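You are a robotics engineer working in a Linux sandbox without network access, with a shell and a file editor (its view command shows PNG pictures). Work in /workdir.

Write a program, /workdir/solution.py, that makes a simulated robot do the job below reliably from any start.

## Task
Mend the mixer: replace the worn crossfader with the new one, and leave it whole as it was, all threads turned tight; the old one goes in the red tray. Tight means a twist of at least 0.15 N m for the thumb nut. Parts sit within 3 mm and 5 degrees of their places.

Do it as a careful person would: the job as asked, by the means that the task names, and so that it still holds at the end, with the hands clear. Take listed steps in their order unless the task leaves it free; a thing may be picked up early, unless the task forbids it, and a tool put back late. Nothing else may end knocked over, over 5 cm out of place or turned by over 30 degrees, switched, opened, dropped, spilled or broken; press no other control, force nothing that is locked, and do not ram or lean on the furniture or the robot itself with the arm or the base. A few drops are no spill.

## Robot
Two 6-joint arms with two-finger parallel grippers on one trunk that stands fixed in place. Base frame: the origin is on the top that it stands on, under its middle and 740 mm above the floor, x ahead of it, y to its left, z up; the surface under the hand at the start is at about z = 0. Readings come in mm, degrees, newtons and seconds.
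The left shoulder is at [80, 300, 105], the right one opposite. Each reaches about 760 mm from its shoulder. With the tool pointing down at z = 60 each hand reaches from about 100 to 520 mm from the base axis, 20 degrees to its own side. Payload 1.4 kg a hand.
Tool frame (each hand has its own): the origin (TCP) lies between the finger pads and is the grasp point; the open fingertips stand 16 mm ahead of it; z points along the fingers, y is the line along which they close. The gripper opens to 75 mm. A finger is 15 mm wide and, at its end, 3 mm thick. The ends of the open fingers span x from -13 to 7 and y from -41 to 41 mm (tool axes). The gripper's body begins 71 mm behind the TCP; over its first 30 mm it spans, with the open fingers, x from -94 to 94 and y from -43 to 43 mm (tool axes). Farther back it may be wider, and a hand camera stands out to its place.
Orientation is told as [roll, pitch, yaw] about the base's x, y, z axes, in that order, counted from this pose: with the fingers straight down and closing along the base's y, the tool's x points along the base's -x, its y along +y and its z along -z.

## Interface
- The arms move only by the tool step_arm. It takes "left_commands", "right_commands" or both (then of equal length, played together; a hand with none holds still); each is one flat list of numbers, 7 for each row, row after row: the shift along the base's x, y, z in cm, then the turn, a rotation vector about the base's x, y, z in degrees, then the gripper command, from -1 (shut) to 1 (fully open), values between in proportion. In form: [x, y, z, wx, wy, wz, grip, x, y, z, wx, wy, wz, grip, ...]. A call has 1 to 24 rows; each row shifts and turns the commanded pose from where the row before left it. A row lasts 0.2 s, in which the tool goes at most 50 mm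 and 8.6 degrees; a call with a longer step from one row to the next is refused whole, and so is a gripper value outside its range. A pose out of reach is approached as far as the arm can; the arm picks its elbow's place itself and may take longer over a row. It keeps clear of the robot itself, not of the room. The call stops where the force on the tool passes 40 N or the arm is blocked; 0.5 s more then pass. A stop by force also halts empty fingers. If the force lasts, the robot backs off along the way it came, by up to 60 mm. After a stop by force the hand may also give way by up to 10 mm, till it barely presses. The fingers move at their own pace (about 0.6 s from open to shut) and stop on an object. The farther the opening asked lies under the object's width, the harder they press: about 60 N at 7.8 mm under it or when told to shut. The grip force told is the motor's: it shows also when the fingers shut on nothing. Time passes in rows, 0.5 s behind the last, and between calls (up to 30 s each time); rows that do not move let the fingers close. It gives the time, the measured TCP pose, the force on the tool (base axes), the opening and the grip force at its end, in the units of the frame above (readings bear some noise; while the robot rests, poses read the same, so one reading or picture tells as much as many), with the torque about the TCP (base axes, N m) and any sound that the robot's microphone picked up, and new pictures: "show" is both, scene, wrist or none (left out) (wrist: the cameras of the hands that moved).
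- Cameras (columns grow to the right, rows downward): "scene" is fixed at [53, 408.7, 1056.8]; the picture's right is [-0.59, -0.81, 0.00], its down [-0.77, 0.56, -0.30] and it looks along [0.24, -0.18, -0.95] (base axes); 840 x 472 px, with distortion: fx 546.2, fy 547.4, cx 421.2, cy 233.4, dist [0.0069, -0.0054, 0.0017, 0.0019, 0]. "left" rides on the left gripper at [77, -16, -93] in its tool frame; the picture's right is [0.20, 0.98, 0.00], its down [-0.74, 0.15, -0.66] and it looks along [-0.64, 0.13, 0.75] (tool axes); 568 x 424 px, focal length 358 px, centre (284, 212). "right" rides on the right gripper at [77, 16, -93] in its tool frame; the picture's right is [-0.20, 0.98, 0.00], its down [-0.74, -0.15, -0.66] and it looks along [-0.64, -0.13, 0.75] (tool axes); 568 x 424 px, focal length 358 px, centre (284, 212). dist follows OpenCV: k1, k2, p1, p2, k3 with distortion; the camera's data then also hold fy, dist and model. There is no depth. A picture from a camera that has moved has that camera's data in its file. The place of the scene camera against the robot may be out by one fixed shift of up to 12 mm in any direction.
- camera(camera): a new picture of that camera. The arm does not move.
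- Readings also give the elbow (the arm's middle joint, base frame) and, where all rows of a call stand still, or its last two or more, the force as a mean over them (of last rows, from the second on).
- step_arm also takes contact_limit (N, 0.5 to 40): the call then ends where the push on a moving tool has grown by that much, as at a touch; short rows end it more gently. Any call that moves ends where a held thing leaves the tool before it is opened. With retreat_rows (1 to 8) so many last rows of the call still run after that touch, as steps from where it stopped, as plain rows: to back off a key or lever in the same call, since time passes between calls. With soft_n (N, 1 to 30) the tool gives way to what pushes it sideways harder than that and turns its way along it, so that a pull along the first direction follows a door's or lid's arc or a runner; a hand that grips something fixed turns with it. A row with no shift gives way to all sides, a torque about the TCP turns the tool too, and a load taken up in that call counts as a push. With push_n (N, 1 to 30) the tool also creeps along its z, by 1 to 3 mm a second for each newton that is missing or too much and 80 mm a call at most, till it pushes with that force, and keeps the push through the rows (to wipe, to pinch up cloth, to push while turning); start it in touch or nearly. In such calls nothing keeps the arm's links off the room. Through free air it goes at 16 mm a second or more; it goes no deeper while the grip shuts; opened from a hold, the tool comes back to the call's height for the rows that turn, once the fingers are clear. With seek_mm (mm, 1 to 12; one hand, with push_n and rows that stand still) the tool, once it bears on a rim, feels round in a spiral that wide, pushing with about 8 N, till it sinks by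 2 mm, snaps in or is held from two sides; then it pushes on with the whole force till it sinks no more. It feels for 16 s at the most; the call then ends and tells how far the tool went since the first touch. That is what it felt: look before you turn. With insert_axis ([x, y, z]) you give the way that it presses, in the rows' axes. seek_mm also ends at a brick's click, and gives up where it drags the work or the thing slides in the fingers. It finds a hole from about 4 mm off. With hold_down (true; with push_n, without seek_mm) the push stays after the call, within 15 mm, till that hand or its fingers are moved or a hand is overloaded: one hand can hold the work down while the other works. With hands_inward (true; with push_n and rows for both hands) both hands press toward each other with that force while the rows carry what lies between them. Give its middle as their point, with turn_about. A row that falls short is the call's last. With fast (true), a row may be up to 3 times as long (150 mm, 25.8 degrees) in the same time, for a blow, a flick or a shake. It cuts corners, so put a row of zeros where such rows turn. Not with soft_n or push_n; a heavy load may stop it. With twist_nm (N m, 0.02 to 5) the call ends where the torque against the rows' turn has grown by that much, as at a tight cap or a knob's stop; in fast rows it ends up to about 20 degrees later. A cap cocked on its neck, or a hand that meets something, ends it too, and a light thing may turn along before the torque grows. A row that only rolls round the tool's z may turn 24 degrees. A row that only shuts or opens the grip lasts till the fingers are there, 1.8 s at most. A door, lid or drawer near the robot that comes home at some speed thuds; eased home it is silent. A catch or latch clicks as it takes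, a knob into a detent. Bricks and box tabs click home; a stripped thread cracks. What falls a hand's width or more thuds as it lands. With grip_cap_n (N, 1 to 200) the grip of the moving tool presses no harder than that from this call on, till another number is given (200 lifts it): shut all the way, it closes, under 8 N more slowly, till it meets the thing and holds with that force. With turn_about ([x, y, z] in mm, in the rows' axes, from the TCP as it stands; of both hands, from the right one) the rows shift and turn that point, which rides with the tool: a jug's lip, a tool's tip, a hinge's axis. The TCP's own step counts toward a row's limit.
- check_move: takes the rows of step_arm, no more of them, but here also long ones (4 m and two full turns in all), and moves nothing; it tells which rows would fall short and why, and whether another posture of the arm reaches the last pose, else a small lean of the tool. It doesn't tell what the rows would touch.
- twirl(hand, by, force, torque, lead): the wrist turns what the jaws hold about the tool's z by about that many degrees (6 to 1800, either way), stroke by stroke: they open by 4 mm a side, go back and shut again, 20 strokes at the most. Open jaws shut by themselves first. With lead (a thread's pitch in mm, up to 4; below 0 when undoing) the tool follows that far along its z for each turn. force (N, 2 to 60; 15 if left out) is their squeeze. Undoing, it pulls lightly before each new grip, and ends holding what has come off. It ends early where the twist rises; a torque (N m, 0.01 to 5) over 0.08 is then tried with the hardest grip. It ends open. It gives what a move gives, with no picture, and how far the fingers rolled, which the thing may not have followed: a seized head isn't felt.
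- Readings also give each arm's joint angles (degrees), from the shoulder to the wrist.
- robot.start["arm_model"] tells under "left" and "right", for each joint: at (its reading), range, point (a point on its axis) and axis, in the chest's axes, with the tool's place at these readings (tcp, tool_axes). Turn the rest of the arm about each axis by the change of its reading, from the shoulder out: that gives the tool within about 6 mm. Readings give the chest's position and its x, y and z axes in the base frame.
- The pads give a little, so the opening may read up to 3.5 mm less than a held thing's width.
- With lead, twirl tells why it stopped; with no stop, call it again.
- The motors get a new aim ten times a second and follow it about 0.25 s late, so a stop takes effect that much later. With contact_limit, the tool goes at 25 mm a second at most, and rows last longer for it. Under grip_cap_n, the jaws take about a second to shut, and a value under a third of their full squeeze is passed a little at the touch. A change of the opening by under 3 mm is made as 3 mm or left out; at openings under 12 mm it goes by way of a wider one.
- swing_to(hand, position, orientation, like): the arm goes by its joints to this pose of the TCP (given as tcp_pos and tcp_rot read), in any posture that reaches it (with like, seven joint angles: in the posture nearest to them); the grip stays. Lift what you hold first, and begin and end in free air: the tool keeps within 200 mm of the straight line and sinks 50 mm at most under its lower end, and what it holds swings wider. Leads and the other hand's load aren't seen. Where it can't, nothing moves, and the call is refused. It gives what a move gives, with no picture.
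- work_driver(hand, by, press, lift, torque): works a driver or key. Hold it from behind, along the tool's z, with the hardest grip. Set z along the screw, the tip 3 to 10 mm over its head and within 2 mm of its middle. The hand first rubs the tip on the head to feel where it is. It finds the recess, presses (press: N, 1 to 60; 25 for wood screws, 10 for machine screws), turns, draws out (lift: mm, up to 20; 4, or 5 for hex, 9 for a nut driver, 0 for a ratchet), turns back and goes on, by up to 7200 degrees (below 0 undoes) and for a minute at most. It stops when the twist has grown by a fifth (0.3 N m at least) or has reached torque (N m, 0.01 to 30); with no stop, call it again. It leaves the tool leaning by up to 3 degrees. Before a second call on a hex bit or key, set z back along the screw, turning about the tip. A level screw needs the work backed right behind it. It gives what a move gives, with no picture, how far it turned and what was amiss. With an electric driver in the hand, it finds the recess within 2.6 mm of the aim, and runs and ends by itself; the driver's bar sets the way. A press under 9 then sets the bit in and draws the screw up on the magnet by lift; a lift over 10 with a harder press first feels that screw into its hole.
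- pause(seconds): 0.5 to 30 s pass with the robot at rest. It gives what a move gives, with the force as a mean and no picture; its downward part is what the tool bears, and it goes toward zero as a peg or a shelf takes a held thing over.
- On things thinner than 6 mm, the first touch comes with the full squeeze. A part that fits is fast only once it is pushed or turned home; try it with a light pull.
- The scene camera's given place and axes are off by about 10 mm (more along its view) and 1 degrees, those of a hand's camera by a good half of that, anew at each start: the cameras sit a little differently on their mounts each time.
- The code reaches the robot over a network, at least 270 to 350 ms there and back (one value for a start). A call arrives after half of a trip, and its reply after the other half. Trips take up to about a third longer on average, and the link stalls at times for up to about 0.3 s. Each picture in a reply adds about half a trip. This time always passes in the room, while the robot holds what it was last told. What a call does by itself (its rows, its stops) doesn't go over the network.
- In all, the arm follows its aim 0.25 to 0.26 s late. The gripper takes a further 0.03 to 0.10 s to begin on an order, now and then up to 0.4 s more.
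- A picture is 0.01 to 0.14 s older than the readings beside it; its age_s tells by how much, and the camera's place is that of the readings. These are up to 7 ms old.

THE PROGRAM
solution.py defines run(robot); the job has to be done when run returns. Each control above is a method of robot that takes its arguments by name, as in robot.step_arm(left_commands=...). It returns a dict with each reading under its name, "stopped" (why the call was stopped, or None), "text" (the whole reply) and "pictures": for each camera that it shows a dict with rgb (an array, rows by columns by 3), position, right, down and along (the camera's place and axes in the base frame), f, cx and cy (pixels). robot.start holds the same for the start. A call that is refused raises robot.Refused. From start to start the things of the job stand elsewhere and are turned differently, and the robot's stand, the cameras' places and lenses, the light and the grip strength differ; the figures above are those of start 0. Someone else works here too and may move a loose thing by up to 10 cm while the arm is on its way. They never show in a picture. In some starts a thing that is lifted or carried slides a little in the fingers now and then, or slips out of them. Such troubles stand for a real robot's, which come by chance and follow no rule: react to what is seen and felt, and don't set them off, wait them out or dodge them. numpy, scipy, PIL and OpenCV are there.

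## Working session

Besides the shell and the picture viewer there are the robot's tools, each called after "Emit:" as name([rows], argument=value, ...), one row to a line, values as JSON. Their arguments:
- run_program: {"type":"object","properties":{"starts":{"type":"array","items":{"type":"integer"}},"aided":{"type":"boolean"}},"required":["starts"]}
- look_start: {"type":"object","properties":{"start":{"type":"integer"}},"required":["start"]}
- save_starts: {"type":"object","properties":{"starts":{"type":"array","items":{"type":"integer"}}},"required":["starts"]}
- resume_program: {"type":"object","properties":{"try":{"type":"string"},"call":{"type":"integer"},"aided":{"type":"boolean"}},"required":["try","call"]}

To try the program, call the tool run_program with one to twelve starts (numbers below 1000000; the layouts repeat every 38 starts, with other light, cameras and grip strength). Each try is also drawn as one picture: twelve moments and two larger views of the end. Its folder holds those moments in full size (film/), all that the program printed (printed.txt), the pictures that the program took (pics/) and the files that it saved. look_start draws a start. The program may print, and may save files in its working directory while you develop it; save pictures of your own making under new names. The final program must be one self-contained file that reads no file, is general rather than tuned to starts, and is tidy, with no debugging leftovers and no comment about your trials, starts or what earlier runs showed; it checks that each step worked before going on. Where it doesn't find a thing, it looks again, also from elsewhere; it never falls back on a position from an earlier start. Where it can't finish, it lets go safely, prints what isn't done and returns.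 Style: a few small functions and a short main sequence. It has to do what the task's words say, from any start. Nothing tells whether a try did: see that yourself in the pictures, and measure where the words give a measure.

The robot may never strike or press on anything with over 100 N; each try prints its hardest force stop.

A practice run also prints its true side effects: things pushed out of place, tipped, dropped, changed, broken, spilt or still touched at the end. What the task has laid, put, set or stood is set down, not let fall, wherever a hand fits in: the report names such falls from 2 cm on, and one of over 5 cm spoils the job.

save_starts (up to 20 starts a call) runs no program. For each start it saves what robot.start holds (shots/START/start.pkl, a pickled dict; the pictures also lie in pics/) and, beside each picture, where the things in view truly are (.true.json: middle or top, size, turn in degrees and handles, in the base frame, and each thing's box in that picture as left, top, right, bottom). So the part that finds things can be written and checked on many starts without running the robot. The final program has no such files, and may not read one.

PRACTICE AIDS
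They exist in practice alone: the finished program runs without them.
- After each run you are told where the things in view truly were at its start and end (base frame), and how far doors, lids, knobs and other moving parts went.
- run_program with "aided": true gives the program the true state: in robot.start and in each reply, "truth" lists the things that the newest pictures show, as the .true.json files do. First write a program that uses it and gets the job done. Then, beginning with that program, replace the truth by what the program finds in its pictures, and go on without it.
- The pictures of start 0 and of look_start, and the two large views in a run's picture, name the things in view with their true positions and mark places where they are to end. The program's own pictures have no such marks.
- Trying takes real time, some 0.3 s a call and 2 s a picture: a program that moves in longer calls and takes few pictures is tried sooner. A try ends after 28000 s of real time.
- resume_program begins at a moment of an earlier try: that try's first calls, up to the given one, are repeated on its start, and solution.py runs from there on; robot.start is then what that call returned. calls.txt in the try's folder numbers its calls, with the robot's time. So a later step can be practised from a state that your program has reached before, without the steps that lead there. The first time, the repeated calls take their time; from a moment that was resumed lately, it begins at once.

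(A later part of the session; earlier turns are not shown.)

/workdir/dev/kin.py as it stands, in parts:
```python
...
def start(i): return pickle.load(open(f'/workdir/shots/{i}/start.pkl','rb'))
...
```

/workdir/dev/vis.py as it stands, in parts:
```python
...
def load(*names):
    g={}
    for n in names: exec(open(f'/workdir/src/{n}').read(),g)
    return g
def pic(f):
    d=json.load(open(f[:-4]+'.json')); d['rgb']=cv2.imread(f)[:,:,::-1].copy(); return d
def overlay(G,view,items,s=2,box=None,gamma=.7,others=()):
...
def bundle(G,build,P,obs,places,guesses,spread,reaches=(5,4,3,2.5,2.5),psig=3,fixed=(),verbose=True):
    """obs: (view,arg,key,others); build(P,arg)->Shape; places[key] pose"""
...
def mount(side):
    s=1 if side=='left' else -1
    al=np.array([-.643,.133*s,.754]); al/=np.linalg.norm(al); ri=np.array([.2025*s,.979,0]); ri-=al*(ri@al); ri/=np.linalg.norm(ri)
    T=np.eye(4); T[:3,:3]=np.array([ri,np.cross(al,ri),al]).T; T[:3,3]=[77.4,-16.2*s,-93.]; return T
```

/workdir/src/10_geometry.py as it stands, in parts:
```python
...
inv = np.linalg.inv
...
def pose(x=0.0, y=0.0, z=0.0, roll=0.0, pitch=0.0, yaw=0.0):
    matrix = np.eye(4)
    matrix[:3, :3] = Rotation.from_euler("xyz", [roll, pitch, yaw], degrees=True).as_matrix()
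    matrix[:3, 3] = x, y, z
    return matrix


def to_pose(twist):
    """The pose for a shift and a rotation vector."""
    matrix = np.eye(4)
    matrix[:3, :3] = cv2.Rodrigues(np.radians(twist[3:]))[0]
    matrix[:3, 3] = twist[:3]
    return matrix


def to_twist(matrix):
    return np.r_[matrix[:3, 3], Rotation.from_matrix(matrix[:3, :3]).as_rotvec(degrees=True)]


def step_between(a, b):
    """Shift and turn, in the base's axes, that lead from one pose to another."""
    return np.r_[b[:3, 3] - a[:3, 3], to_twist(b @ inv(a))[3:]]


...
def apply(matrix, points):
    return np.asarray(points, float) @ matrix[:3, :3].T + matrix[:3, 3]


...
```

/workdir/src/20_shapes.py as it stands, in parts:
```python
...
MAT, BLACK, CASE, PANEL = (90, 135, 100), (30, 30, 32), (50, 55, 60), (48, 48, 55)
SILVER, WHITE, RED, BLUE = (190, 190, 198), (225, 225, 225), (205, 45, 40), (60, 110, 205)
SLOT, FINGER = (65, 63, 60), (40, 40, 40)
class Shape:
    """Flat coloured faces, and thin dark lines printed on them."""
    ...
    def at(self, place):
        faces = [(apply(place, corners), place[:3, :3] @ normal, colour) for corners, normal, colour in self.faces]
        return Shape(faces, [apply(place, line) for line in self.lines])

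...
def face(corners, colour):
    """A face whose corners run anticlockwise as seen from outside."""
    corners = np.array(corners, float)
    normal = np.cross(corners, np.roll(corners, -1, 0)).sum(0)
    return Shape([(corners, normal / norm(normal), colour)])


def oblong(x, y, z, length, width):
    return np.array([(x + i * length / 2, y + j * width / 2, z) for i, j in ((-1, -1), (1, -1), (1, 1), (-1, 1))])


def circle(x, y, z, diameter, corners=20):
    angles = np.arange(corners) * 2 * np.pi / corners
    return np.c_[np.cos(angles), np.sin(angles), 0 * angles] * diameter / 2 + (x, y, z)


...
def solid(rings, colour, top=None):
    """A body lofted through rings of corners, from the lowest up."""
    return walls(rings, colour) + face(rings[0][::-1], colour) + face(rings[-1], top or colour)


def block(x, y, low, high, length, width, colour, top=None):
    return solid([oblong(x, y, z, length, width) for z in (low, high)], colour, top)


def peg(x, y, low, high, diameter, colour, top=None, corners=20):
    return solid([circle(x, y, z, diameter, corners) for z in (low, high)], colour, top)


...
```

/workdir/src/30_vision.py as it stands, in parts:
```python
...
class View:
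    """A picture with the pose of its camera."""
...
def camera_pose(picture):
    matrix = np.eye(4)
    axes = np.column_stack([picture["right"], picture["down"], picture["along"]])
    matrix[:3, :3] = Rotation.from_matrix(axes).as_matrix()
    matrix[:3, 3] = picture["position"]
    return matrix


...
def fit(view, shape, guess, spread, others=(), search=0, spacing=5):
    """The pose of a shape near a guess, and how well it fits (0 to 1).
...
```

View /workdir/tmp/o.png

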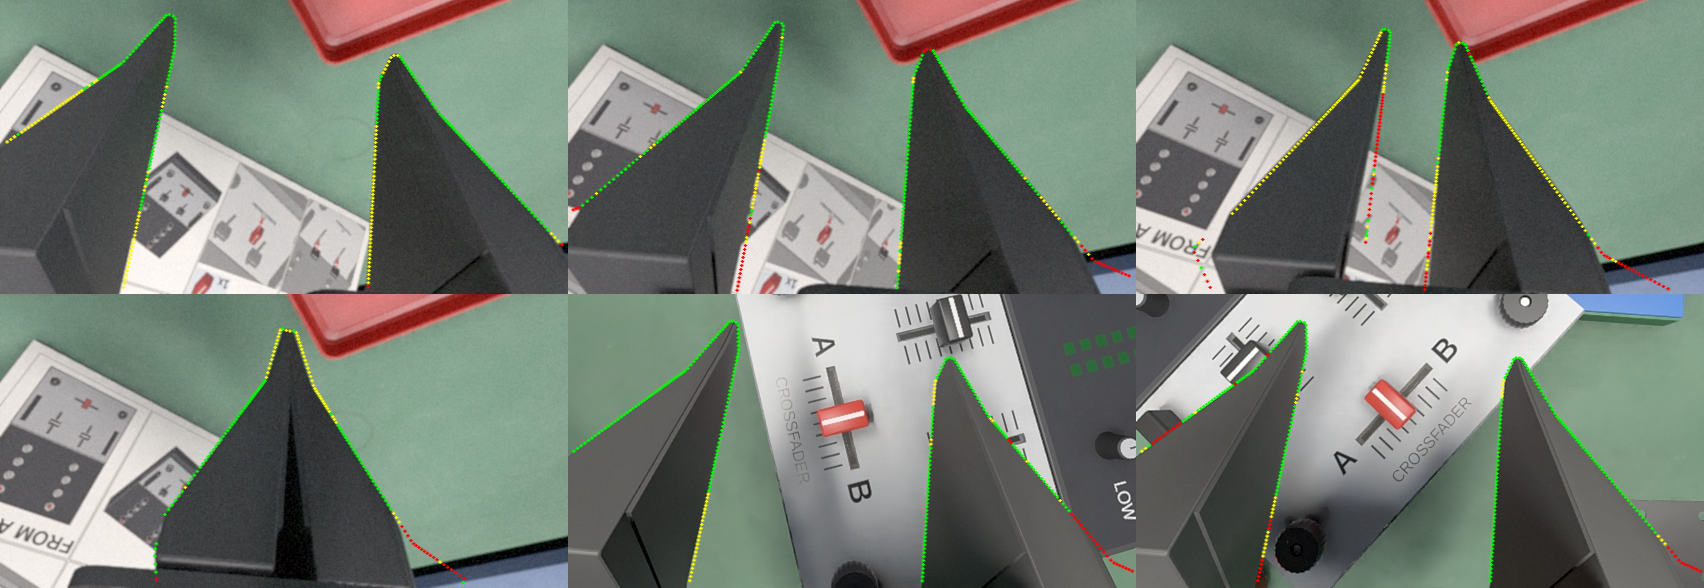

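```bash
cd /workdir; cat > tmp/fing.py <<'E'
import sys; sys.path.insert(0,'dev')
from vis import *
G=load('10_geometry.py','20_shapes.py','30_vision.py'); globals().update(G)
def build(P,gap):
    out=Shape()
    for s in (1,-1):
        rings=[]
        for k in '3210':
            z=P['z'+k]; t=P['t'+k]
            f=(z-P['z0'])/(P['z2']-P['z0'])
            a=P['a0']+(P['a2']-P['a0'])*f; b=P['b0']+(P['b2']-P['b0'])*f; g=P['g']+P['s']*f
            r=np.array([(a,g,z),(b,g,z),(b,t,z),(a,t,z)])
            r[:,1]=(r[:,1]+gap/2)*s
            rings.append(r[::s])
        out=out+solid(rings,FINGER)
    return out
P=dict(z0=16,z1=-13,z2=-55,z3=-66,t0=2.5,t1=6.8,t2=23.4,t3=24,a0=-4.5,b0=8,a2=-52,b2=16,g=0,s=1.5)
if __name__=='__main__':
    obs=[]
    for f,gap in (('002',75),('003',49),('004',23),('006',0)):
        obs.append((View(pic(f'runs/004_start0/pics/{f}_left.png'),mount('left')),gap,'0',()))
    for f,gap in (('011',75),('014',75),('023',48.8),('024',23.1)):
        obs.append((View(pic(f'runs/005_start2/pics/{f}_left.png'),mount('left')),gap,'2',()))
    places={'0':pose(3,-1.1,-7.5),'2':pose(-3.5,-3.5,-5)}; guesses={k:pose() for k in places}
    sp=np.array([5,5,5,.4,.4,.4])
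    for k in range(2):
        P=bundle(G,build,P,obs,places,guesses,sp,reaches=(12,10,6,4,3) if k==0 else (8,5,3,3),psig=10,fixed=('z0','b2'))
    Q=[]
    for i in range(40):
        s=pickle.load(open(f'shots/{i}/start.pkl','rb'))
        for side in('left','right'):
            v=View(s['pictures'][side],mount(side)); gap=75
            pl,q=max((fit(v,build(P,gap),pose(*d),sp,search=30) for d in ((0,0,0),(4,0,-5),(-4,0,5))),key=lambda t:t[1])
            Q.append(q)
            if q>.5: key=f'{i}{side}'; obs.append((v,gap,key,())); places[key]=pl; guesses[key]=pose()
    print(np.round(Q,2))
    for k in range(2): P=bundle(G,build,P,obs,places,guesses,sp,reaches=(5,4,3,2.5),psig=10,fixed=('z0',))
    for side in ('left','right'):
        T=np.array([to_twist(places[k]) for k in places if side in k]); print(side,len(T),T.mean(0).round(2),T.std(0).round(2),abs(T).max(0).round(1))
    pickle.dump((P,places),open('tmp/fing.pkl','wb'))
    ims=[overlay(G,v,[(build(P,g),places[k])],1) for v,g,k,_ in obs[:12]]
    cv2.imwrite('tmp/o.png',np.vstack([np.hstack([i[130:] for i in ims[k:k+3]]) for k in (1,9)]))
E
time python3 tmp/fing.py | grep -v ^reach
```

```text
z1=-11.25(0.54), z2=-52.56(0.64), z3=-65.90(9.95), t0=2.77(0.15), t1=7.32(0.17), t2=23.85(0.23), t3=25.01(1.02), a0=0.82(0.64), b0=14.31(0.52), a2=-57.62(1.03), g=-0.14(0.12), s=3.30(0.25)
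z1=-10.97(0.53), z2=-52.50(0.60), z3=-65.87(9.97), t0=2.80(0.15), t1=7.42(0.17), t2=24.30(0.21), t3=25.36(0.80), a0=1.39(0.64), b0=14.71(0.52), a2=-57.25(1.01), g=-0.16(0.12), s=3.34(0.25)
[0.83 0.49 0.68 0.55 0.82 0.54 0.31 0.48 0.81 0.55 0.81 0.49 0.41 0.52
 0.56 0.49 0.33 0.31 0.76 0.53 0.82 0.6  0.8  0.43 0.57 0.5  0.71 0.5
 0.76 0.51 0.38 0.41 0.82 0.53 0.8  0.47 0.61 0.47 0.5  0.62 0.85 0.49
 0.6  0.45 0.3  0.69 0.7  0.5  0.68 0.69 0.34 0.58 0.77 0.04 0.38 0.22
 0.72 0.56 0.86 0.45 0.89 0.58 0.48 0.52 0.52 0.63 0.81 0.51 0.78 0.22
 0.57 0.52 0.36 0.43 0.19 0.34 0.83 0.5  0.63 0.52]
z1=-10.42(0.24), z2=-52.27(0.39), z3=-65.95(0.30), t0=2.74(0.10), t1=7.53(0.09), t2=25.14(0.15), t3=25.40(0.24), a0=-6.45(0.73), b0=6.86(0.70), a2=-66.21(0.83), b2=6.69(0.71), g=-0.23(0.08), s=3.44(0.13)
z1=-10.44(0.24), z2=-52.41(0.37), z3=-66.05(0.29), t0=2.75(0.09), t1=7.53(0.09), t2=25.17(0.15), t3=25.22(0.21), a0=-6.64(0.72), b0=6.68(0.70), a2=-66.50(0.83), b2=6.54(0.71), g=-0.22(0.08), s=3.44(0.13)
left 29 [-0.07 -1.49 -0.31 -0.15 -0.    0.01] [4.26 3.69 5.14 0.27 0.21 0.25] [ 8.4  9.3 13.9  0.7  0.6  0.6]
right 21 [-0.07  0.33 -2.51  0.04  0.03  0.01] [4.76 3.78 4.99 0.28 0.22 0.24] [12.7  6.9 10.9  0.8  0.4  0.4]
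real	0m21.532s
user	0m20.706s
sys	0m2.028s
```

View /workdir/tmp/o.png

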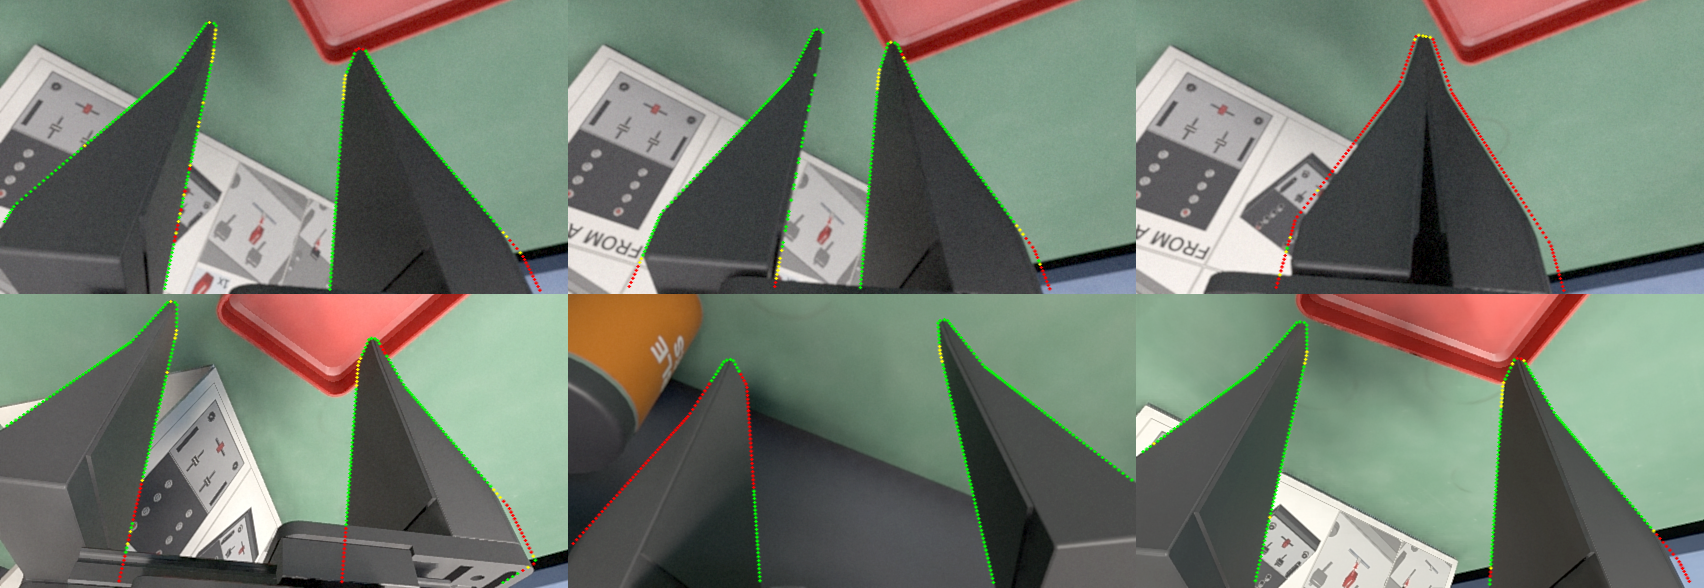

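```bash
cd /workdir; cat >> src/20_shapes.py <<'E'


def fingers(gap):
    """The fingers and the front of the gripper's body, in the tool's frame."""
    sections = ((-66, -78.4, 3.9, 25.2), (-52.4, -66.5, 3.2, 25.2), (-10.4, -29.7, 1.1, 7.5), (16, -6.5, -0.2, 2.75))
    shape = Shape()
    for side in (1, -1):
        rings = [np.array([(back, inner, z), (6.8, inner, z), (6.8, outer, z), (back, outer, z)])
                 for z, back, inner, outer in sections]
        shape += solid([((ring + (0, gap / 2, 0)) * (1, side, 1))[::side] for ring in rings], FINGER)
    return shape


PALM = block(-30, 0, -100, -66, 96, 110, FINGER)
E
cat > tmp/mix.py <<'E'
import sys; sys.path.insert(0,'dev')
from vis import *
G=load('10_geometry.py','20_shapes.py','30_vision.py'); globals().update(G)
def cap(P,col):
    rings=[oblong(0,0,z,l,w) for z,l,w in ((0,P['cl'],P['cw']),(P['ch1'],P['cl'],P['cw']),(P['ch'],P['cl2'],P['cw2']))]
    return solid(rings,col)+face(oblong(0,0,P['ch']+.1,P['sl'],P['sw']),WHITE)
def nut(P): return peg(0,0,0,P['nh'],P['nd'],BLACK,corners=24)
def plate(P):
    s=block(0,P['py'],58,61,P['pl'],P['pw'],SILVER)
    for k in (-1,1):
        s+=block(k*P['rx'],P['ry'],61,P['rh'],P['rw'],P['rl'],BLACK)
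        s+=face(oblong(k*P['fx'],P['sy'],61.05,P['slw'],P['sll']),SLOT)
        s+=Shape(lines=[np.array([(k*P['fx']+j*P['t0'],P['ty']+i*P['tp'],61.05),(k*P['fx']+j*P['t1'],P['ty']+i*P['tp'],61.05)]) for i in range(-4,5) for j in (-1,1)])
    s+=face(oblong(0,P['xy'],61.05,P['xl'],P['xw']),SLOT)
    s+=Shape(lines=[np.array([(i*P['xp'],P['u0'],61.05),(i*P['xp'],P['u1'],61.05)]) for i in range(-4,5)])
    return s
def case(P):
    s=block(0,75,P['bz'],P['rz'],P['bl'],150,CASE,PANEL)+block(0,-75,P['bz'],58,P['bl'],150,CASE)
    for k in (-1,1):
        for i in range(4):
            y=P['ky']+i*P['kp']
            s+=solid([circle(k*P['kx'],y,61,15,12),circle(k*P['kx'],y,P['kz'],P['kd'],12)],PANEL,RED if i==3 else SILVER)
        for i in range(9):
            s+=face(oblong(k*P['lx'],P['ly']+i*P['lp'],P['rz']+.1,P['ll'],P['lw']),(30,90,40) if i<5 else (110,90,20) if i<7 else (110,25,25))
    return s
def build(P,arg):
    s=plate(P)+case(P)
    for k in(-1,1):
        s+=cap(P,BLACK).at(pose(k*36,-38,P['cz']))+nut(P).at(pose(k*85,-122,61))
    return s+cap(P,RED).at(pose(0,-107,P['cz'],yaw=90))
P=dict(cl=24,cw=14,ch1=13,ch=18,cl2=23,cw2=9,sl=22,sw=2.4,cz=63,nh=16,nd=24,py=-75,pl=218,pw=147,rx=95,ry=-48,rh=79,rw=10,rl=64,fx=36,sy=-38,slw=5.4,sll=56,t0=5.5,t1=16.5,ty=-38,tp=6.25,xy=-107,xl=58,xw=5.4,xp=6.25,u0=-113,u1=-123.5,bz=0,rz=61,bl=220,ky=35,kp=31,kx=52,kz=76,kd=11,lx=6.5,ly=30,lp=10,ll=6.5,lw=6)
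def entries(run):
    for e in pickle.load(open(run+'/log.pkl','rb')):
        L=e[3]
        if 'left' in L.get('pictures',{}): yield e[0],L
if __name__=='__main__':
    fp=pickle.load(open('tmp/fing.pkl','rb'))[1]
    obs=[];places={};guesses={};info=[]
    sp=np.array([15,15,15,4,4,4])
    for run,k in(('runs/004_start0','0'),('runs/005_start2','2')):
        for tag,L in entries(run):
            if not (tag.startswith('over') and tag not in('over','over2') or tag=='view'): continue
            m=[t for t in L['truth'] if t['name']=='scratch mixer'][0]
            M=pose(*m['centre'][:2],0,yaw=m['yaw'])
            tool=camera_pose(L['pictures']['left'])@inv(mount('left'))
            v=View(L['pictures']['left'],tool@inv(fp[k])@mount('left'))
            oth=[(fingers(75)+PALM,tool)]
            import time; t=time.time()
            pl,q=fit(v,build(P,0),M,sp,oth,search=50)
            true_tool=M@inv(pl)@tool
            print(tag,round(q,2),round(time.time()-t,2),'err',step_between(tool,true_tool).round(1),L['left_joint angles'])
            key=len(obs); obs.append((v,0,key,oth)); places[key]=pl; guesses[key]=M
    for k in range(2): P=bundle(G,build,P,obs,places,guesses,sp,reaches=(4,3,2.5),psig=1.5,fixed=('pl','py','fx','t0','t1','u0','u1','cz'))
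    pickle.dump(P,open('tmp/mix.pkl','wb'))
    cv2.imwrite('tmp/o.png',np.hstack([overlay(G,obs[k][0],[(build(P,0),places[k])],2,others=obs[k][3],box=(60,0,568,400)) for k in (1,6)]))
E
time python3 tmp/mix.py
```

```text
over3 0.61 0.33 err [-2.  -1.9  1.3 -1.  -0.5  0.7] [37.7, 19.7, 0.0, 80.0, 80.1, 90.2, -31.4]
over4 0.6 0.29 err [-2.1 -0.9  1.8 -0.9 -0.4  0.6] [37.9, 20.0, 0.0, 85.1, 74.6, 90.2, -31.5]
over5 0.74 0.24 err [-1.7 -2.9  2.3 -0.7 -0.7  0.2] [27.7, 18.2, 0.0, 83.0, 78.7, 89.8, 48.3]
view 0.73 0.28 err [-9.2 -5.6  4.9 -2.7 -1.9  1.1] [70.7, 2.3, 0.0, 100.9, 76.5, 130.7, -100.5]
view 0.74 0.27 err [-8.9 -5.9  4.  -2.8 -2.   1.1] [74.8, -2.4, 0.0, 118.6, 68.2, 130.8, -95.5]
view 0.65 0.27 err [-8.5 -8.2  3.3 -2.2 -2.1  0.8] [65.7, 27.0, 0.0, 82.4, 74.9, 130.8, -94.4]
view 0.69 0.25 err [-8.1 -5.9  3.  -2.8 -2.3  1. ] [69.3, -5.4, 0.0, 125.1, 70.3, 134.8, -88.6]
view 0.65 0.27 err [-3.7  1.   1.3  0.4 -2.   1. ] [7.0, -20.9, 0.0, 136.8, 56.8, 44.9, 87.9]
view 0.66 0.26 err [-1.1  0.5  2.6  0.2 -1.7  1.4] [17.6, 20.7, 0.0, 83.9, 68.7, 49.1, 88.6]
view 0.73 0.18 err [-3.8  1.5  3.1  0.4 -1.9  1.1] [3.2, -19.4, 0.0, 124.4, 64.1, 50.1, 95.1]
reach 4 quality 0.676
reach 3 quality 0.785
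reach 2.5 quality 0.787
cl=22.69(0.17), cw=13.53(0.14), ch1=16.79(0.20), ch=18.16(0.11), cl2=22.79(0.24), cw2=10.16(0.53), sl=21.36(0.25), sw=2.55(0.07), nh=15.08(0.17), nd=23.40(0.14), pw=147.01(0.08), rx=94.25(0.08), ry=-47.42(0.10), rh=78.01(0.23), rw=10.77(0.14), rl=63.78(0.18), sy=-38.25(0.13), slw=5.11(0.09), sll=55.92(0.25), ty=-38.17(0.04), tp=6.25(0.01), xy=-107.11(0.06), xl=57.97(0.26), xw=5.00(0.10), xp=6.27(0.02), bz=3.56(0.74), rz=59.69(0.12), bl=220.43(0.12), ky=35.48(0.13), kp=31.04(0.06), kx=52.16(0.07), kz=75.38(0.17), kd=10.79(0.09), lx=6.45(0.05), ly=30.19(0.11), lp=9.95(0.02), ll=6.59(0.10), lw=5.91(0.10)
reach 4 quality 0.783
reach 3 quality 0.787
reach 2.5 quality 0.785
cl=22.74(0.16), cw=13.44(0.13), ch1=16.94(0.16), ch=18.12(0.11), cl2=23.01(0.24), cw2=9.62(1.27), sl=21.33(0.24), sw=2.55(0.07), nh=15.08(0.17), nd=23.37(0.14), pw=147.03(0.08), rx=94.27(0.08), ry=-47.39(0.10), rh=77.94(0.23), rw=10.80(0.14), rl=63.74(0.18), sy=-38.24(0.13), slw=5.11(0.09), sll=55.92(0.25), ty=-38.16(0.04), tp=6.25(0.01), xy=-107.10(0.06), xl=57.97(0.26), xw=4.98(0.10), xp=6.27(0.02), bz=4.73(0.69), rz=59.70(0.12), bl=220.46(0.12), ky=35.50(0.13), kp=31.04(0.06), kx=52.16(0.07), kz=75.37(0.17), kd=10.79(0.09), lx=6.45(0.05), ly=30.20(0.11), lp=9.95(0.02), ll=6.59(0.10), lw=5.92(0.10)
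real	0m6.803s
user	0m7.472s
sys	0m0.244s
```

View /workdir/tmp/o.png

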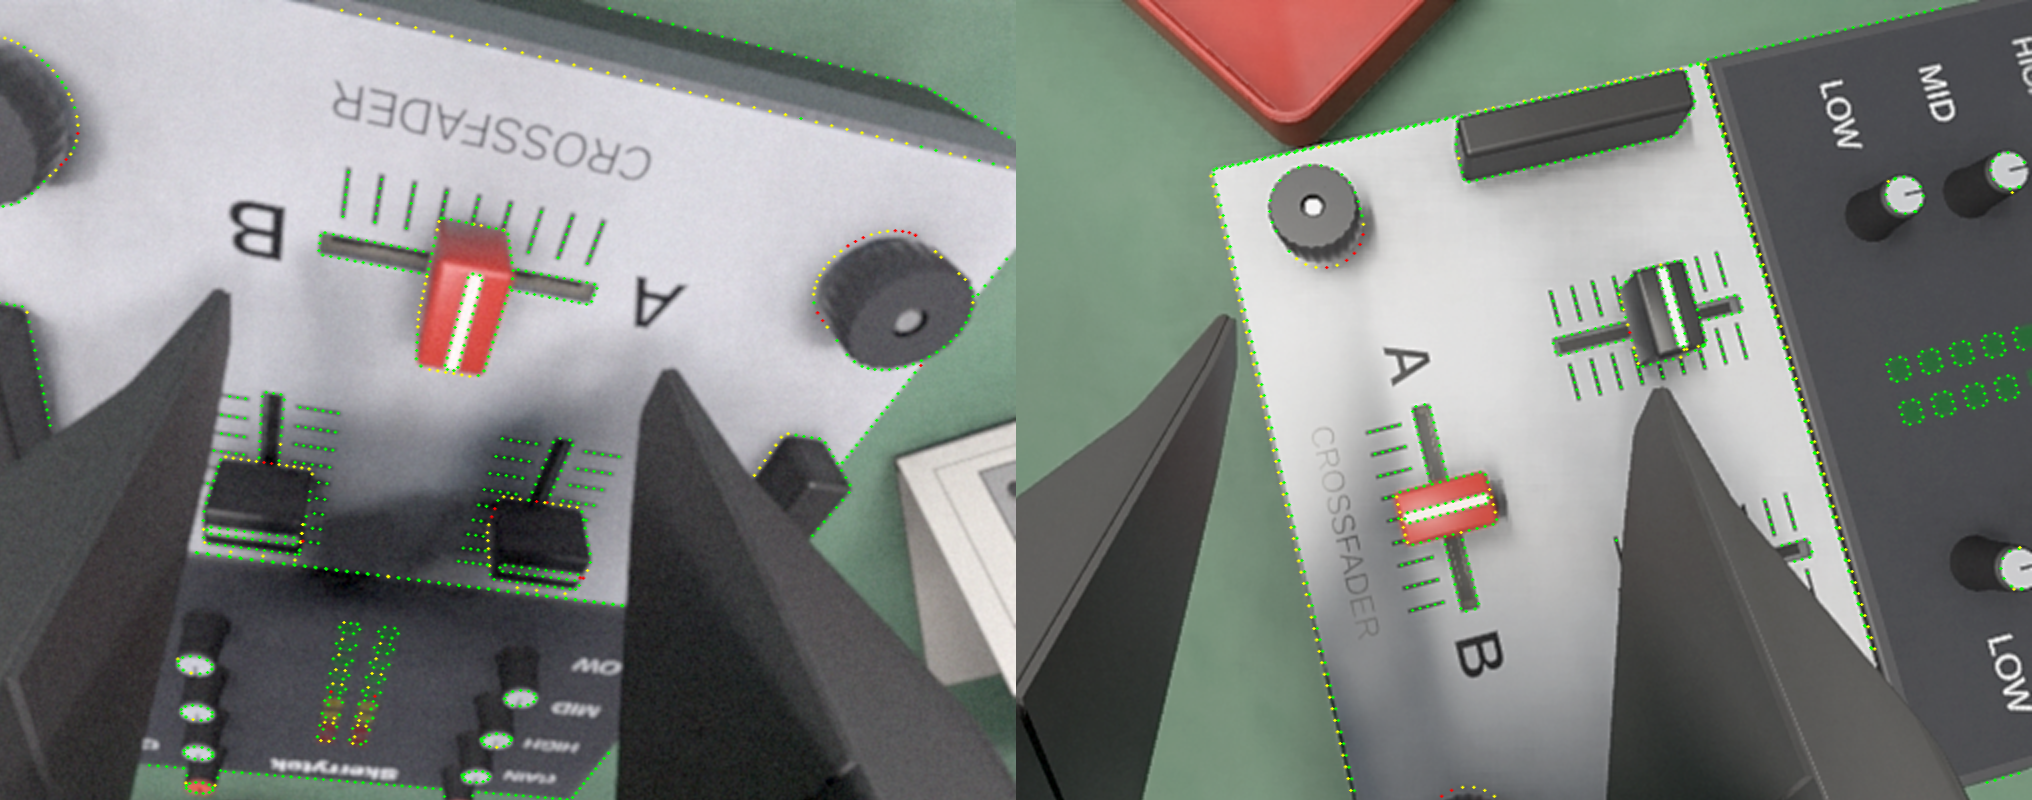

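```bash
cd /workdir
cat > dev/arm0.py <<'E'

MOUNTS={'left':1,'right':-1}
def mount(side):
    s=MOUNTS[side]
    al=np.array([-.643,.133*s,.754]); al/=np.linalg.norm(al); ri=np.array([.2025*s,.979,0]); ri-=al*(ri@al); ri/=np.linalg.norm(ri)
    T=np.eye(4); T[:3,:3]=np.array([ri,np.cross(al,ri),al]).T; T[:3,3]=[77.4,-16.2*s,-93.]; return T
import pickle
LOG=[]
class Arm:
    def __init__(self, robot, side):
        self.robot, self.side, self.reply, self.grip = robot, side, robot.start, 1.0
        model = pickle.load(open('/workdir/shots/0/start.pkl','rb'))['arm_model'][side] if 'arm_model' not in robot.start else robot.start["arm_model"][side]
        self.used = [k for k, axis in enumerate(model["axis"]) if any(axis)]
        self.points = np.array(model["point"])[self.used] + robot.start["chest position"]
        self.axes = np.array(model["axis"])[self.used]
        self.axes /= norm(self.axes, axis=1, keepdims=True)
        self.rest = np.array(model["at"])[self.used]
        self.limits = np.array(model["range"])[self.used].T
        self.home = np.eye(4)
        self.home[:3, :3] = Rotation.from_matrix(np.transpose(model["tool_axes"])).as_matrix()
        self.home[:3, 3] = np.add(model["tcp"], robot.start["chest position"])
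    def read(self, name): return self.reply[f"{self.side}_{name}"]
    @property
    def tool(self): return pose(*self.read("tcp_pos"), *self.read("tcp_rot")) @ DOWN
    @property
    def joints(self): return np.array(self.read("joint angles"))[self.used]
    def forward(self, joints):
        moved, points, axes = np.eye(4), [], []
        for point, axis, angle in zip(self.points, self.axes, joints - self.rest):
            points.append(apply(moved, point)); axes.append(moved[:3, :3] @ axis)
            turn = to_pose(np.r_[0, 0, 0, axis * angle])
            turn[:3, 3] = point - turn[:3, :3] @ point
            moved = moved @ turn
        tool = moved @ self.home
        return tool, np.c_[np.radians(np.cross(axes, tool[:3, 3] - points)), axes].T
    def solve(self,target,q=None):
        q=self.joints if q is None else q
        for _ in range(60):
            T,J=self.forward(q); e=step_between(T,target)
            if norm(e)<.05: break
            W=np.array([1,1,1,4,4,4.]); A=J*W[:,None]
            q=np.clip(q+np.clip(np.linalg.solve(A.T@A+.02*np.eye(6),A.T@(e*W)),-25,25),*self.limits)
        return q,norm(e)
    def play(self,steps,tag='',quiet=False,**kw):
        rows=[[*(np.array(s[:3])/10),*s[3:6],self.grip] for s in steps]
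        self.reply=L=self.robot.step_arm(**{self.side+'_commands':[float(v) for r in rows for v in r]},**kw)
        self.note(tag,quiet,steps,kw); return L
    def note(self,tag,quiet=False,steps=None,kw=None):
        L=self.reply;k=self.side
        extra=[l for l in L['text'].split('\n') if not l.startswith(('left_','right_','time','chest','pictures')) and 'joints allow' not in l]
        if not quiet: print(len(LOG),tag,L[k+'_tcp_pos'],L[k+'_tcp_rot'],'F',L[k+'_ft_force'],'T',L[k+'_torque'],'gap',L[k+'_finger_gap'],L[k+'_grasp_force'],*extra)
        LOG.append((tag,steps,kw,L))
    def by(self,step,mm=30,deg=7,n=1,extra=(),**kw):
        step=np.r_[step,np.zeros(6-len(step))]
        n=int(max(n,np.ceil(norm(step[:3])/mm),np.ceil(norm(step[3:])/deg)))
        return self.play([step/n]*n+list(extra),**kw)
    def to(self,T,**kw): return self.by(step_between(self.tool,T),**kw)
    def travel(self,T,**kw):
        q0=self.joints; q1,e=self.solve(T); assert e<1,(e,q1)
        n=int(max(2,np.ceil(abs(q1-q0).sum()/7)))
        while True:
            path=[self.forward(q0+(q1-q0)*t)[0] for t in np.linspace(0,1,n+1)]
            st=[step_between(a,b) for a,b in zip(path,path[1:])]
            if max(norm(s[:3])/40 for s in st)<1 and max(norm(s[3:])/8 for s in st)<1: break
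            n+=2
        while len(st)>24: self.play(st[:24],quiet=True); st=st[24:]
        return self.play(st,**kw)
    def wiggle(self,amp,n,hold=1):
        J=self.forward(self.joints)[1]; d=J@np.array(amp)
        lv=np.r_[0,np.repeat([(-1)**k*(1-k/n) for k in range(n)],hold),0]
        return [d*v for v in np.diff(lv)]
def save(): pickle.dump(LOG,open('log.pkl','wb'))
E
cat > dev/e3.py <<'E'
def run(robot):
    a=Arm(robot,'left')
    m0=[t for t in robot.start['truth'] if t['name']=='scratch mixer'][0]
    M=pose(*m0['centre'][:2],0,yaw=m0['yaw'])
    a.by([0,0,25]); a.travel(M@pose(0,-107,135,yaw=90)@DOWN,tag='over',show='wrist')
    a.to(M@pose(0,-107,118,yaw=90)@DOWN,tag='over',show='wrist')
    rng=np.random.default_rng(0)
    for name,w in (('none',None),('a',([.5,.5,-.5,1,1,1],8,1)),('b',([.8,.8,-.8,1.5,1.5,1.5],12,1)),('c',([.5,.5,-.5,1,1,1],8,2)),('still',0)):
        cmd=np.zeros(6); out=[]; T0=a.tool
        for i in range(10):
            new=rng.uniform(-1,1,6)*[3,3,3,.7,.7,.7]
            ex=[np.zeros(6)]*8 if w==0 else a.wiggle(*w) if w else []
            a.by(new-cmd,extra=ex,tag='j'+name,quiet=True,**({'show':'wrist'} if name in('none','b') else {})); cmd=new
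            out.append(step_between(T0,a.tool)-cmd)
        a.by(-cmd,quiet=True)
        print(name,np.mean(out,0).round(2),np.std(out,0).round(2))
    save()
E
cat src/10* src/20* src/30* dev/arm0.py dev/e3.py > solution.py
```

```text
(no output)
```

Emit:
run_program(starts=[2,6,13], aided=true)

```text
start 2: the program ran to its end; ended at 165 s after 58 calls; force stops 0; side effects: none; picture: runs/006_start2/film.png
truly, at the start (base frame, mm): scratch mixer middle [330.0, 68.0, 38.0], turned -135.0 degrees; face plate middle [277.0, 121.0, 69.0], turned -135.0 degrees; new crossfader middle [100.0, 58.0, 10.0], turned -4.0 degrees; thumb nut middle [304.0, 214.0, 69.0], turned -135.0 degrees; black fader cap middle [328.0, 120.0, 72.0], turned -135.0 degrees; thumb nut middle [183.0, 94.0, 69.0], turned -135.0 degrees; black fader cap middle [277.0, 69.0, 72.0], turned -135.0 degrees; red fader cap middle [254.0, 144.0, 72.0], turned -135.0 degrees; worn crossfader middle [254.0, 144.0, 54.0], turned -135.0 degrees; scrap tray top [402.0, 316.0, 4.0], turned -101.0 degrees; red tray middle [402.0, 316.0, 13.0], turned -101.0 degrees; cable tie tub middle [354.0, -382.0, 56.0], turned -135.0 degrees; jack packet middle [262.0, -460.0, 20.0], turned -128.0 degrees; leaflet middle [774.0, 220.0, 133.0], turned -126.0 degrees; contact cleaner tin middle [177.0, -544.0, 70.0], turned -135.0 degrees
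truly, at the end (base frame, mm): scratch mixer middle [330.0, 68.0, 38.0], turned -135.0 degrees; face plate middle [277.0, 121.0, 69.0], turned -135.0 degrees; new crossfader middle [100.0, 58.0, 10.0], turned -4.0 degrees; thumb nut middle [304.0, 214.0, 69.0], turned -135.0 degrees; black fader cap middle [328.0, 120.0, 72.0], turned -135.0 degrees; thumb nut middle [183.0, 94.0, 69.0], turned -135.0 degrees; black fader cap middle [277.0, 69.0, 72.0], turned -135.0 degrees; red fader cap middle [254.0, 144.0, 72.0], turned -135.0 degrees; worn crossfader middle [254.0, 144.0, 54.0], turned -135.0 degrees; scrap tray top [402.0, 316.0, 4.0], turned -101.0 degrees; cable tie tub middle [354.0, -382.0, 56.0], turned -135.0 degrees; red tray middle [402.0, 316.0, 13.0], turned -101.0 degrees; contact cleaner tin middle [177.0, -544.0, 70.0], turned -135.0 degrees
0  [394.2, 296.8, 142.1] [-0.3, 1.0, 0.0] F [-4.0, -0.8, -2.5] T [0.02, -0.02, 0.05] gap 74.9 0.0
1 over [256.0, 144.0, 134.8] [0.0, 0.4, -44.5] F [0.9, 1.0, -1.0] T [-0.02, 0.01, 0.0] gap 74.9 0.1
2 over [254.2, 143.6, 118.3] [0.0, -0.1, -45.0] F [1.0, -0.3, 1.4] T [0.03, 0.03, 0.01] gap 74.9 0.0
none [-0.71 -0.19  0.02 -0.1  -0.17 -0.48] [0.56 1.13 0.88 0.27 0.14 0.2 ]
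a [ 0.95  0.26 -1.28 -0.01  0.19  0.29] [0.38 0.33 0.36 0.08 0.13 0.09]
b [-0.44 -0.76 -1.14  0.25 -0.23 -0.08] [0.33 0.42 0.23 0.04 0.09 0.07]
c [-0.42 -0.11  0.81 -0.2  -0.26 -0.01] [0.31 0.39 0.22 0.06 0.1  0.11]
still [ 1.17 -0.96  0.67  0.02 -0.12 -0.3 ] [0.57 0.58 1.09 0.3  0.16 0.18]

start 6: the program ran to its end; ended at 163 s after 58 calls; force stops 0; side effects: none; picture: runs/006_start6/film.png
truly, at the start (base frame, mm): scratch mixer middle [371.0, 144.0, 38.0], turned -125.0 degrees; face plate middle [310.0, 187.0, 69.0], turned -125.0 degrees; new crossfader middle [152.0, 56.0, 10.0], turned 112.0 degrees; thumb nut middle [320.0, 283.0, 69.0], turned -125.0 degrees; black fader cap middle [361.0, 195.0, 72.0], turned -125.0 degrees; thumb nut middle [222.0, 144.0, 69.0], turned -125.0 degrees; black fader cap middle [319.0, 136.0, 72.0], turned -125.0 degrees; red fader cap middle [283.0, 205.0, 72.0], turned -125.0 degrees; scrap tray top [469.0, 425.0, 4.0], turned -125.0 degrees; cable tie tub middle [460.0, -346.0, 56.0], turned -135.0 degrees; jack packet middle [368.0, -424.0, 20.0], turned -128.0 degrees; red tray middle [469.0, 425.0, 13.0], turned -125.0 degrees; contact cleaner tin middle [283.0, -509.0, 70.0], turned -135.0 degrees; leaflet middle [807.0, 269.0, 133.0], turned -146.0 degrees
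truly, at the end (base frame, mm): scratch mixer middle [371.0, 144.0, 38.0], turned -125.0 degrees; face plate middle [310.0, 187.0, 69.0], turned -125.0 degrees; new crossfader middle [152.0, 56.0, 10.0], turned 112.0 degrees; thumb nut middle [320.0, 283.0, 69.0], turned -125.0 degrees; black fader cap middle [361.0, 195.0, 72.0], turned -125.0 degrees; thumb nut middle [222.0, 144.0, 69.0], turned -125.0 degrees; black fader cap middle [319.0, 136.0, 72.0], turned -125.0 degrees; red fader cap middle [283.0, 205.0, 72.0], turned -125.0 degrees; worn crossfader middle [283.0, 205.0, 54.0], turned -125.0 degrees; scrap tray top [469.0, 425.0, 4.0], turned -125.0 degrees; cable tie tub middle [460.0, -346.0, 56.0], turned -135.0 degrees; jack packet middle [368.0, -424.0, 20.0], turned -128.0 degrees; contact cleaner tin middle [283.0, -509.0, 70.0], turned -135.0 degrees; red tray middle [469.0, 425.0, 13.0], turned -125.0 degrees
0  [394.7, 296.5, 141.9] [-0.2, 0.9, -0.1] F [-3.4, 0.1, -2.4] T [0.01, -0.04, 0.01] gap 75.0 0.0
1 over [285.3, 206.0, 134.7] [-0.2, 0.1, -34.5] F [0.9, -0.7, 1.7] T [0.03, 0.02, 0.0] gap 75.0 0.1
2 over [283.1, 204.3, 117.7] [0.2, 0.1, -35.4] F [2.2, 0.3, 0.7] T [-0.04, 0.09, -0.02] gap 75.0 0.0
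none [ 0.3   0.49  0.38 -0.1  -0.19 -0.17] [0.7  0.59 0.99 0.25 0.16 0.17]
a [ 0.46  0.12 -0.67 -0.18  0.05  0.21] [0.37 0.18 0.24 0.04 0.08 0.08]
b [-0.99  0.48 -0.39  0.39 -0.21  0.25] [0.4  0.35 0.21 0.08 0.09 0.09]
c [-0.83 -0.88  0.35 -0.08 -0.04 -0.3 ] [0.38 0.39 0.24 0.12 0.09 0.12]
still [ 1.49 -0.77  0.13 -0.19 -0.03 -0.09] [0.84 0.51 1.17 0.22 0.16 0.14]

start 13: the program ran to its end; ended at 161 s after 58 calls; force stops 0; side effects: none; picture: runs/006_start13/film.png
truly, at the start (base frame, mm): scratch mixer middle [399.0, 97.0, 38.0], turned -156.0 degrees; face plate middle [368.0, 165.0, 69.0], turned -156.0 degrees; new crossfader middle [172.0, -50.0, 10.0], turned 177.0 degrees; thumb nut middle [427.0, 243.0, 69.0], turned -156.0 degrees; black fader cap middle [416.0, 146.0, 72.0], turned -156.0 degrees; thumb nut middle [272.0, 174.0, 69.0], turned -156.0 degrees; black fader cap middle [350.0, 117.0, 72.0], turned -156.0 degrees; red fader cap middle [355.0, 195.0, 72.0], turned -156.0 degrees; worn crossfader middle [355.0, 195.0, 54.0], turned -156.0 degrees; cable tie tub middle [389.0, -276.0, 56.0], turned -135.0 degrees; jack packet middle [297.0, -354.0, 20.0], turned -128.0 degrees; red tray middle [204.0, 406.0, 13.0], turned 78.0 degrees; contact cleaner tin middle [212.0, -438.0, 70.0], turned -135.0 degrees; leaflet middle [815.0, 283.0, 133.0], turned -124.0 degrees
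truly, at the end (base frame, mm): scratch mixer middle [399.0, 97.0, 38.0], turned -156.0 degrees; face plate middle [368.0, 165.0, 69.0], turned -156.0 degrees; new crossfader middle [172.0, -50.0, 10.0], turned 177.0 degrees; thumb nut middle [427.0, 243.0, 69.0], turned -156.0 degrees; black fader cap middle [416.0, 146.0, 72.0], turned -156.0 degrees; thumb nut middle [272.0, 174.0, 69.0], turned -156.0 degrees; black fader cap middle [350.0, 117.0, 72.0], turned -156.0 degrees; red fader cap middle [355.0, 195.0, 72.0], turned -156.0 degrees; worn crossfader middle [355.0, 195.0, 54.0], turned -156.0 degrees; cable tie tub middle [389.0, -276.0, 56.0], turned -135.0 degrees; jack packet middle [297.0, -354.0, 20.0], turned -128.0 degrees; red tray middle [204.0, 406.0, 13.0], turned 78.0 degrees; contact cleaner tin middle [212.0, -438.0, 70.0], turned -135.0 degrees
0  [397.2, 295.9, 149.8] [-0.3, 0.5, -0.2] F [1.0, 0.1, 0.3] T [-0.03, 0.03, 0.0] gap 75.1 0.0 left hand out of reach, approached as far as the arm can: row 1 (row 1: joint 4 at its end (1 is at the shoulder); short by 4.0 mm and 0.0 degrees)
1 over [354.2, 197.8, 130.8] [-0.3, 0.4, -65.4] F [-2.4, 2.0, -1.6] T [0.0, -0.03, 0.02] gap 75.1 0.1
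2 over [356.1, 193.2, 121.1] [0.3, -0.1, -66.3] F [0.4, 0.3, 0.8] T [-0.01, 0.07, 0.03] gap 75.1 0.0
none [-0.5  -0.62 -2.27  0.01  0.06 -0.15] [0.49 0.77 1.54 0.28 0.27 0.15]
a [-0.37  1.29 -0.85 -0.11  0.15  0.11] [0.43 0.34 0.41 0.08 0.06 0.1 ]
b [-0.36 -0.41  1.58  0.1  -0.44  0.01] [0.53 0.36 0.58 0.05 0.12 0.1 ]
c [-0.3  -0.47  0.35 -0.24 -0.11 -0.25] [0.68 0.6  0.42 0.06 0.12 0.1 ]
still [ 1.18 -0.93  1.14 -0.24  0.15 -0.12] [0.66 0.68 1.19 0.26 0.21 0.15]
```

```bash
cd /workdir; ls runs; tail -n 5 runs/00[678]*/printed.txt
```

```text
002_start1
004_start0
005_start2
006_start13
006_start2
006_start6
==> runs/006_start13/printed.txt <==
none [-0.5  -0.62 -2.27  0.01  0.06 -0.15] [0.49 0.77 1.54 0.28 0.27 0.15]
a [-0.37  1.29 -0.85 -0.11  0.15  0.11] [0.43 0.34 0.41 0.08 0.06 0.1 ]
b [-0.36 -0.41  1.58  0.1  -0.44  0.01] [0.53 0.36 0.58 0.05 0.12 0.1 ]
c [-0.3  -0.47  0.35 -0.24 -0.11 -0.25] [0.68 0.6  0.42 0.06 0.12 0.1 ]
still [ 1.18 -0.93  1.14 -0.24  0.15 -0.12] [0.66 0.68 1.19 0.26 0.21 0.15]

==> runs/006_start2/printed.txt <==
none [-0.71 -0.19  0.02 -0.1  -0.17 -0.48] [0.56 1.13 0.88 0.27 0.14 0.2 ]
a [ 0.95  0.26 -1.28 -0.01  0.19  0.29] [0.38 0.33 0.36 0.08 0.13 0.09]
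b [-0.44 -0.76 -1.14  0.25 -0.23 -0.08] [0.33 0.42 0.23 0.04 0.09 0.07]
c [-0.42 -0.11  0.81 -0.2  -0.26 -0.01] [0.31 0.39 0.22 0.06 0.1  0.11]
still [ 1.17 -0.96  0.67  0.02 -0.12 -0.3 ] [0.57 0.58 1.09 0.3  0.16 0.18]

==> runs/006_start6/printed.txt <==
none [ 0.3   0.49  0.38 -0.1  -0.19 -0.17] [0.7  0.59 0.99 0.25 0.16 0.17]
a [ 0.46  0.12 -0.67 -0.18  0.05  0.21] [0.37 0.18 0.24 0.04 0.08 0.08]
b [-0.99  0.48 -0.39  0.39 -0.21  0.25] [0.4  0.35 0.21 0.08 0.09 0.09]
c [-0.83 -0.88  0.35 -0.08 -0.04 -0.3 ] [0.38 0.39 0.24 0.12 0.09 0.12]
still [ 1.49 -0.77  0.13 -0.19 -0.03 -0.09] [0.84 0.51 1.17 0.22 0.16 0.14]
```

```bash
cd /workdir; cat > tmp/a.py <<'E'
import sys; sys.path.insert(0,'dev'); sys.path.insert(0,'tmp')
from mix import *
P=pickle.load(open('tmp/mix.pkl','rb')); S=build(P,0)
for run in ('runs/006_start2','runs/006_start6','runs/006_start13'):
    E=[(e[0],e[1],e[3]) for e in pickle.load(open(run+'/log.pkl','rb'))]
    cal=None; res={}
    cmd=np.zeros(6)
    for tag,steps,L in E:
        cmd=cmd+np.sum(steps,0)
        if 'left' not in L.get('pictures',{}): continue
        m=[t for t in L['truth'] if t['name']=='scratch mixer'][0]
        M=pose(*m['centre'][:2],0,yaw=m['yaw'])
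        if cal is None:
            v=View(L['pictures']['left'],mount('left'))
            cal,q=max((fit(v,fingers(75),pose(*d),np.array([5,5,5,.3,.3,.3]),search=30) for d in ((0,0,0),(4,0,-5),(-4,0,5))),key=lambda t:t[1]); print(run,'cal',to_twist(cal).round(2),q)
        tool=camera_pose(L['pictures']['left'])@inv(mount('left'))
        rd=pose(*L['left_tcp_pos'],*L['left_tcp_rot'])@DOWN
        v=View(L['pictures']['left'],tool@inv(cal)@mount('left'))
        pl,q=fit(v,S,M,np.array([15,15,15,4,4,4]),[(fingers(75)+PALM,tool)],search=50)
        tt=M@inv(pl)@tool
        res.setdefault(tag,[]).append((step_between(tool,tt),step_between(rd,tt),step_between(DOWN,tt)-cmd,step_between(DOWN,tool)-cmd,q))
    for tag in ('jnone','jb'):
        r=res[tag]
        print(tag,'q',np.mean([x[4] for x in r]).round(2),'true-campose',np.mean([x[0] for x in r],0).round(1),np.std([x[0] for x in r],0).round(2),'\n   true-reading',np.std([x[1] for x in r],0).round(2),'true-cmd',np.std([x[2] for x in r],0).round(2),'campose-cmd',np.std([x[3] for x in r],0).round(2))
E
python3 tmp/a.py
```

```text
runs/006_start2 cal [-1.6  -3.12 -6.22 -0.31 -0.03 -0.21] 0.724337265778467
jnone q 0.79 true-campose [-1.8 -6.8  2.4 -0.8 -2.2  1.1] [0.27 0.35 0.17 0.09 0.06 0.11] 
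   true-reading [0.24 0.34 0.13 0.09 0.07 0.13] true-cmd [0.49 1.39 0.99 0.31 0.22 0.24] campose-cmd [0.6  1.11 0.86 0.22 0.21 0.2 ]
jb q 0.79 true-campose [-1.9 -6.9  2.4 -0.8 -2.2  1. ] [0.24 0.24 0.13 0.02 0.02 0.05] 
   true-reading [0.15 0.27 0.09 0.02 0.04 0.07] true-cmd [0.3  0.45 0.29 0.15 0.2  0.09] campose-cmd [0.32 0.41 0.24 0.16 0.22 0.08]
runs/006_start6 cal [-9.31 -5.35  1.29  0.09  0.23 -0.12] 0.750048174495231
jnone q 0.79 true-campose [-2.5 -3.   1.8 -0.8 -1.6  2.1] [0.14 0.38 0.15 0.11 0.07 0.12] 
   true-reading [0.16 0.34 0.14 0.11 0.08 0.14] true-cmd [0.67 0.85 1.09 0.31 0.23 0.17] campose-cmd [0.75 0.55 1.01 0.23 0.18 0.16]
jb q 0.78 true-campose [-2.5 -3.1  1.8 -0.8 -1.6  2.1] [0.14 0.12 0.09 0.02 0.03 0.04] 
   true-reading [0.11 0.19 0.12 0.02 0.03 0.05] true-cmd [0.46 0.27 0.18 0.13 0.15 0.1 ] campose-cmd [0.38 0.31 0.24 0.13 0.16 0.09]
runs/006_start13 cal [-1.61 -2.04  2.41 -0.34  0.02  0.15] 0.5784738765097042
jnone q 0.76 true-campose [-4.8 -2.3  1.3 -3.1 -0.2  3.2] [0.31 0.59 0.28 0.13 0.07 0.11] 
   true-reading [0.28 0.6  0.27 0.11 0.07 0.11] true-cmd [0.43 1.08 1.65 0.3  0.36 0.24] campose-cmd [0.43 0.81 1.53 0.25 0.35 0.15]
jb q 0.76 true-campose [-5.  -2.8  1.3 -3.1 -0.2  3.1] [0.28 0.42 0.17 0.03 0.03 0.08] 
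   true-reading [0.25 0.48 0.09 0.03 0.04 0.09] true-cmd [0.54 0.49 0.58 0.23 0.25 0.1 ] campose-cmd [0.45 0.33 0.54 0.25 0.24 0.1 ]
```

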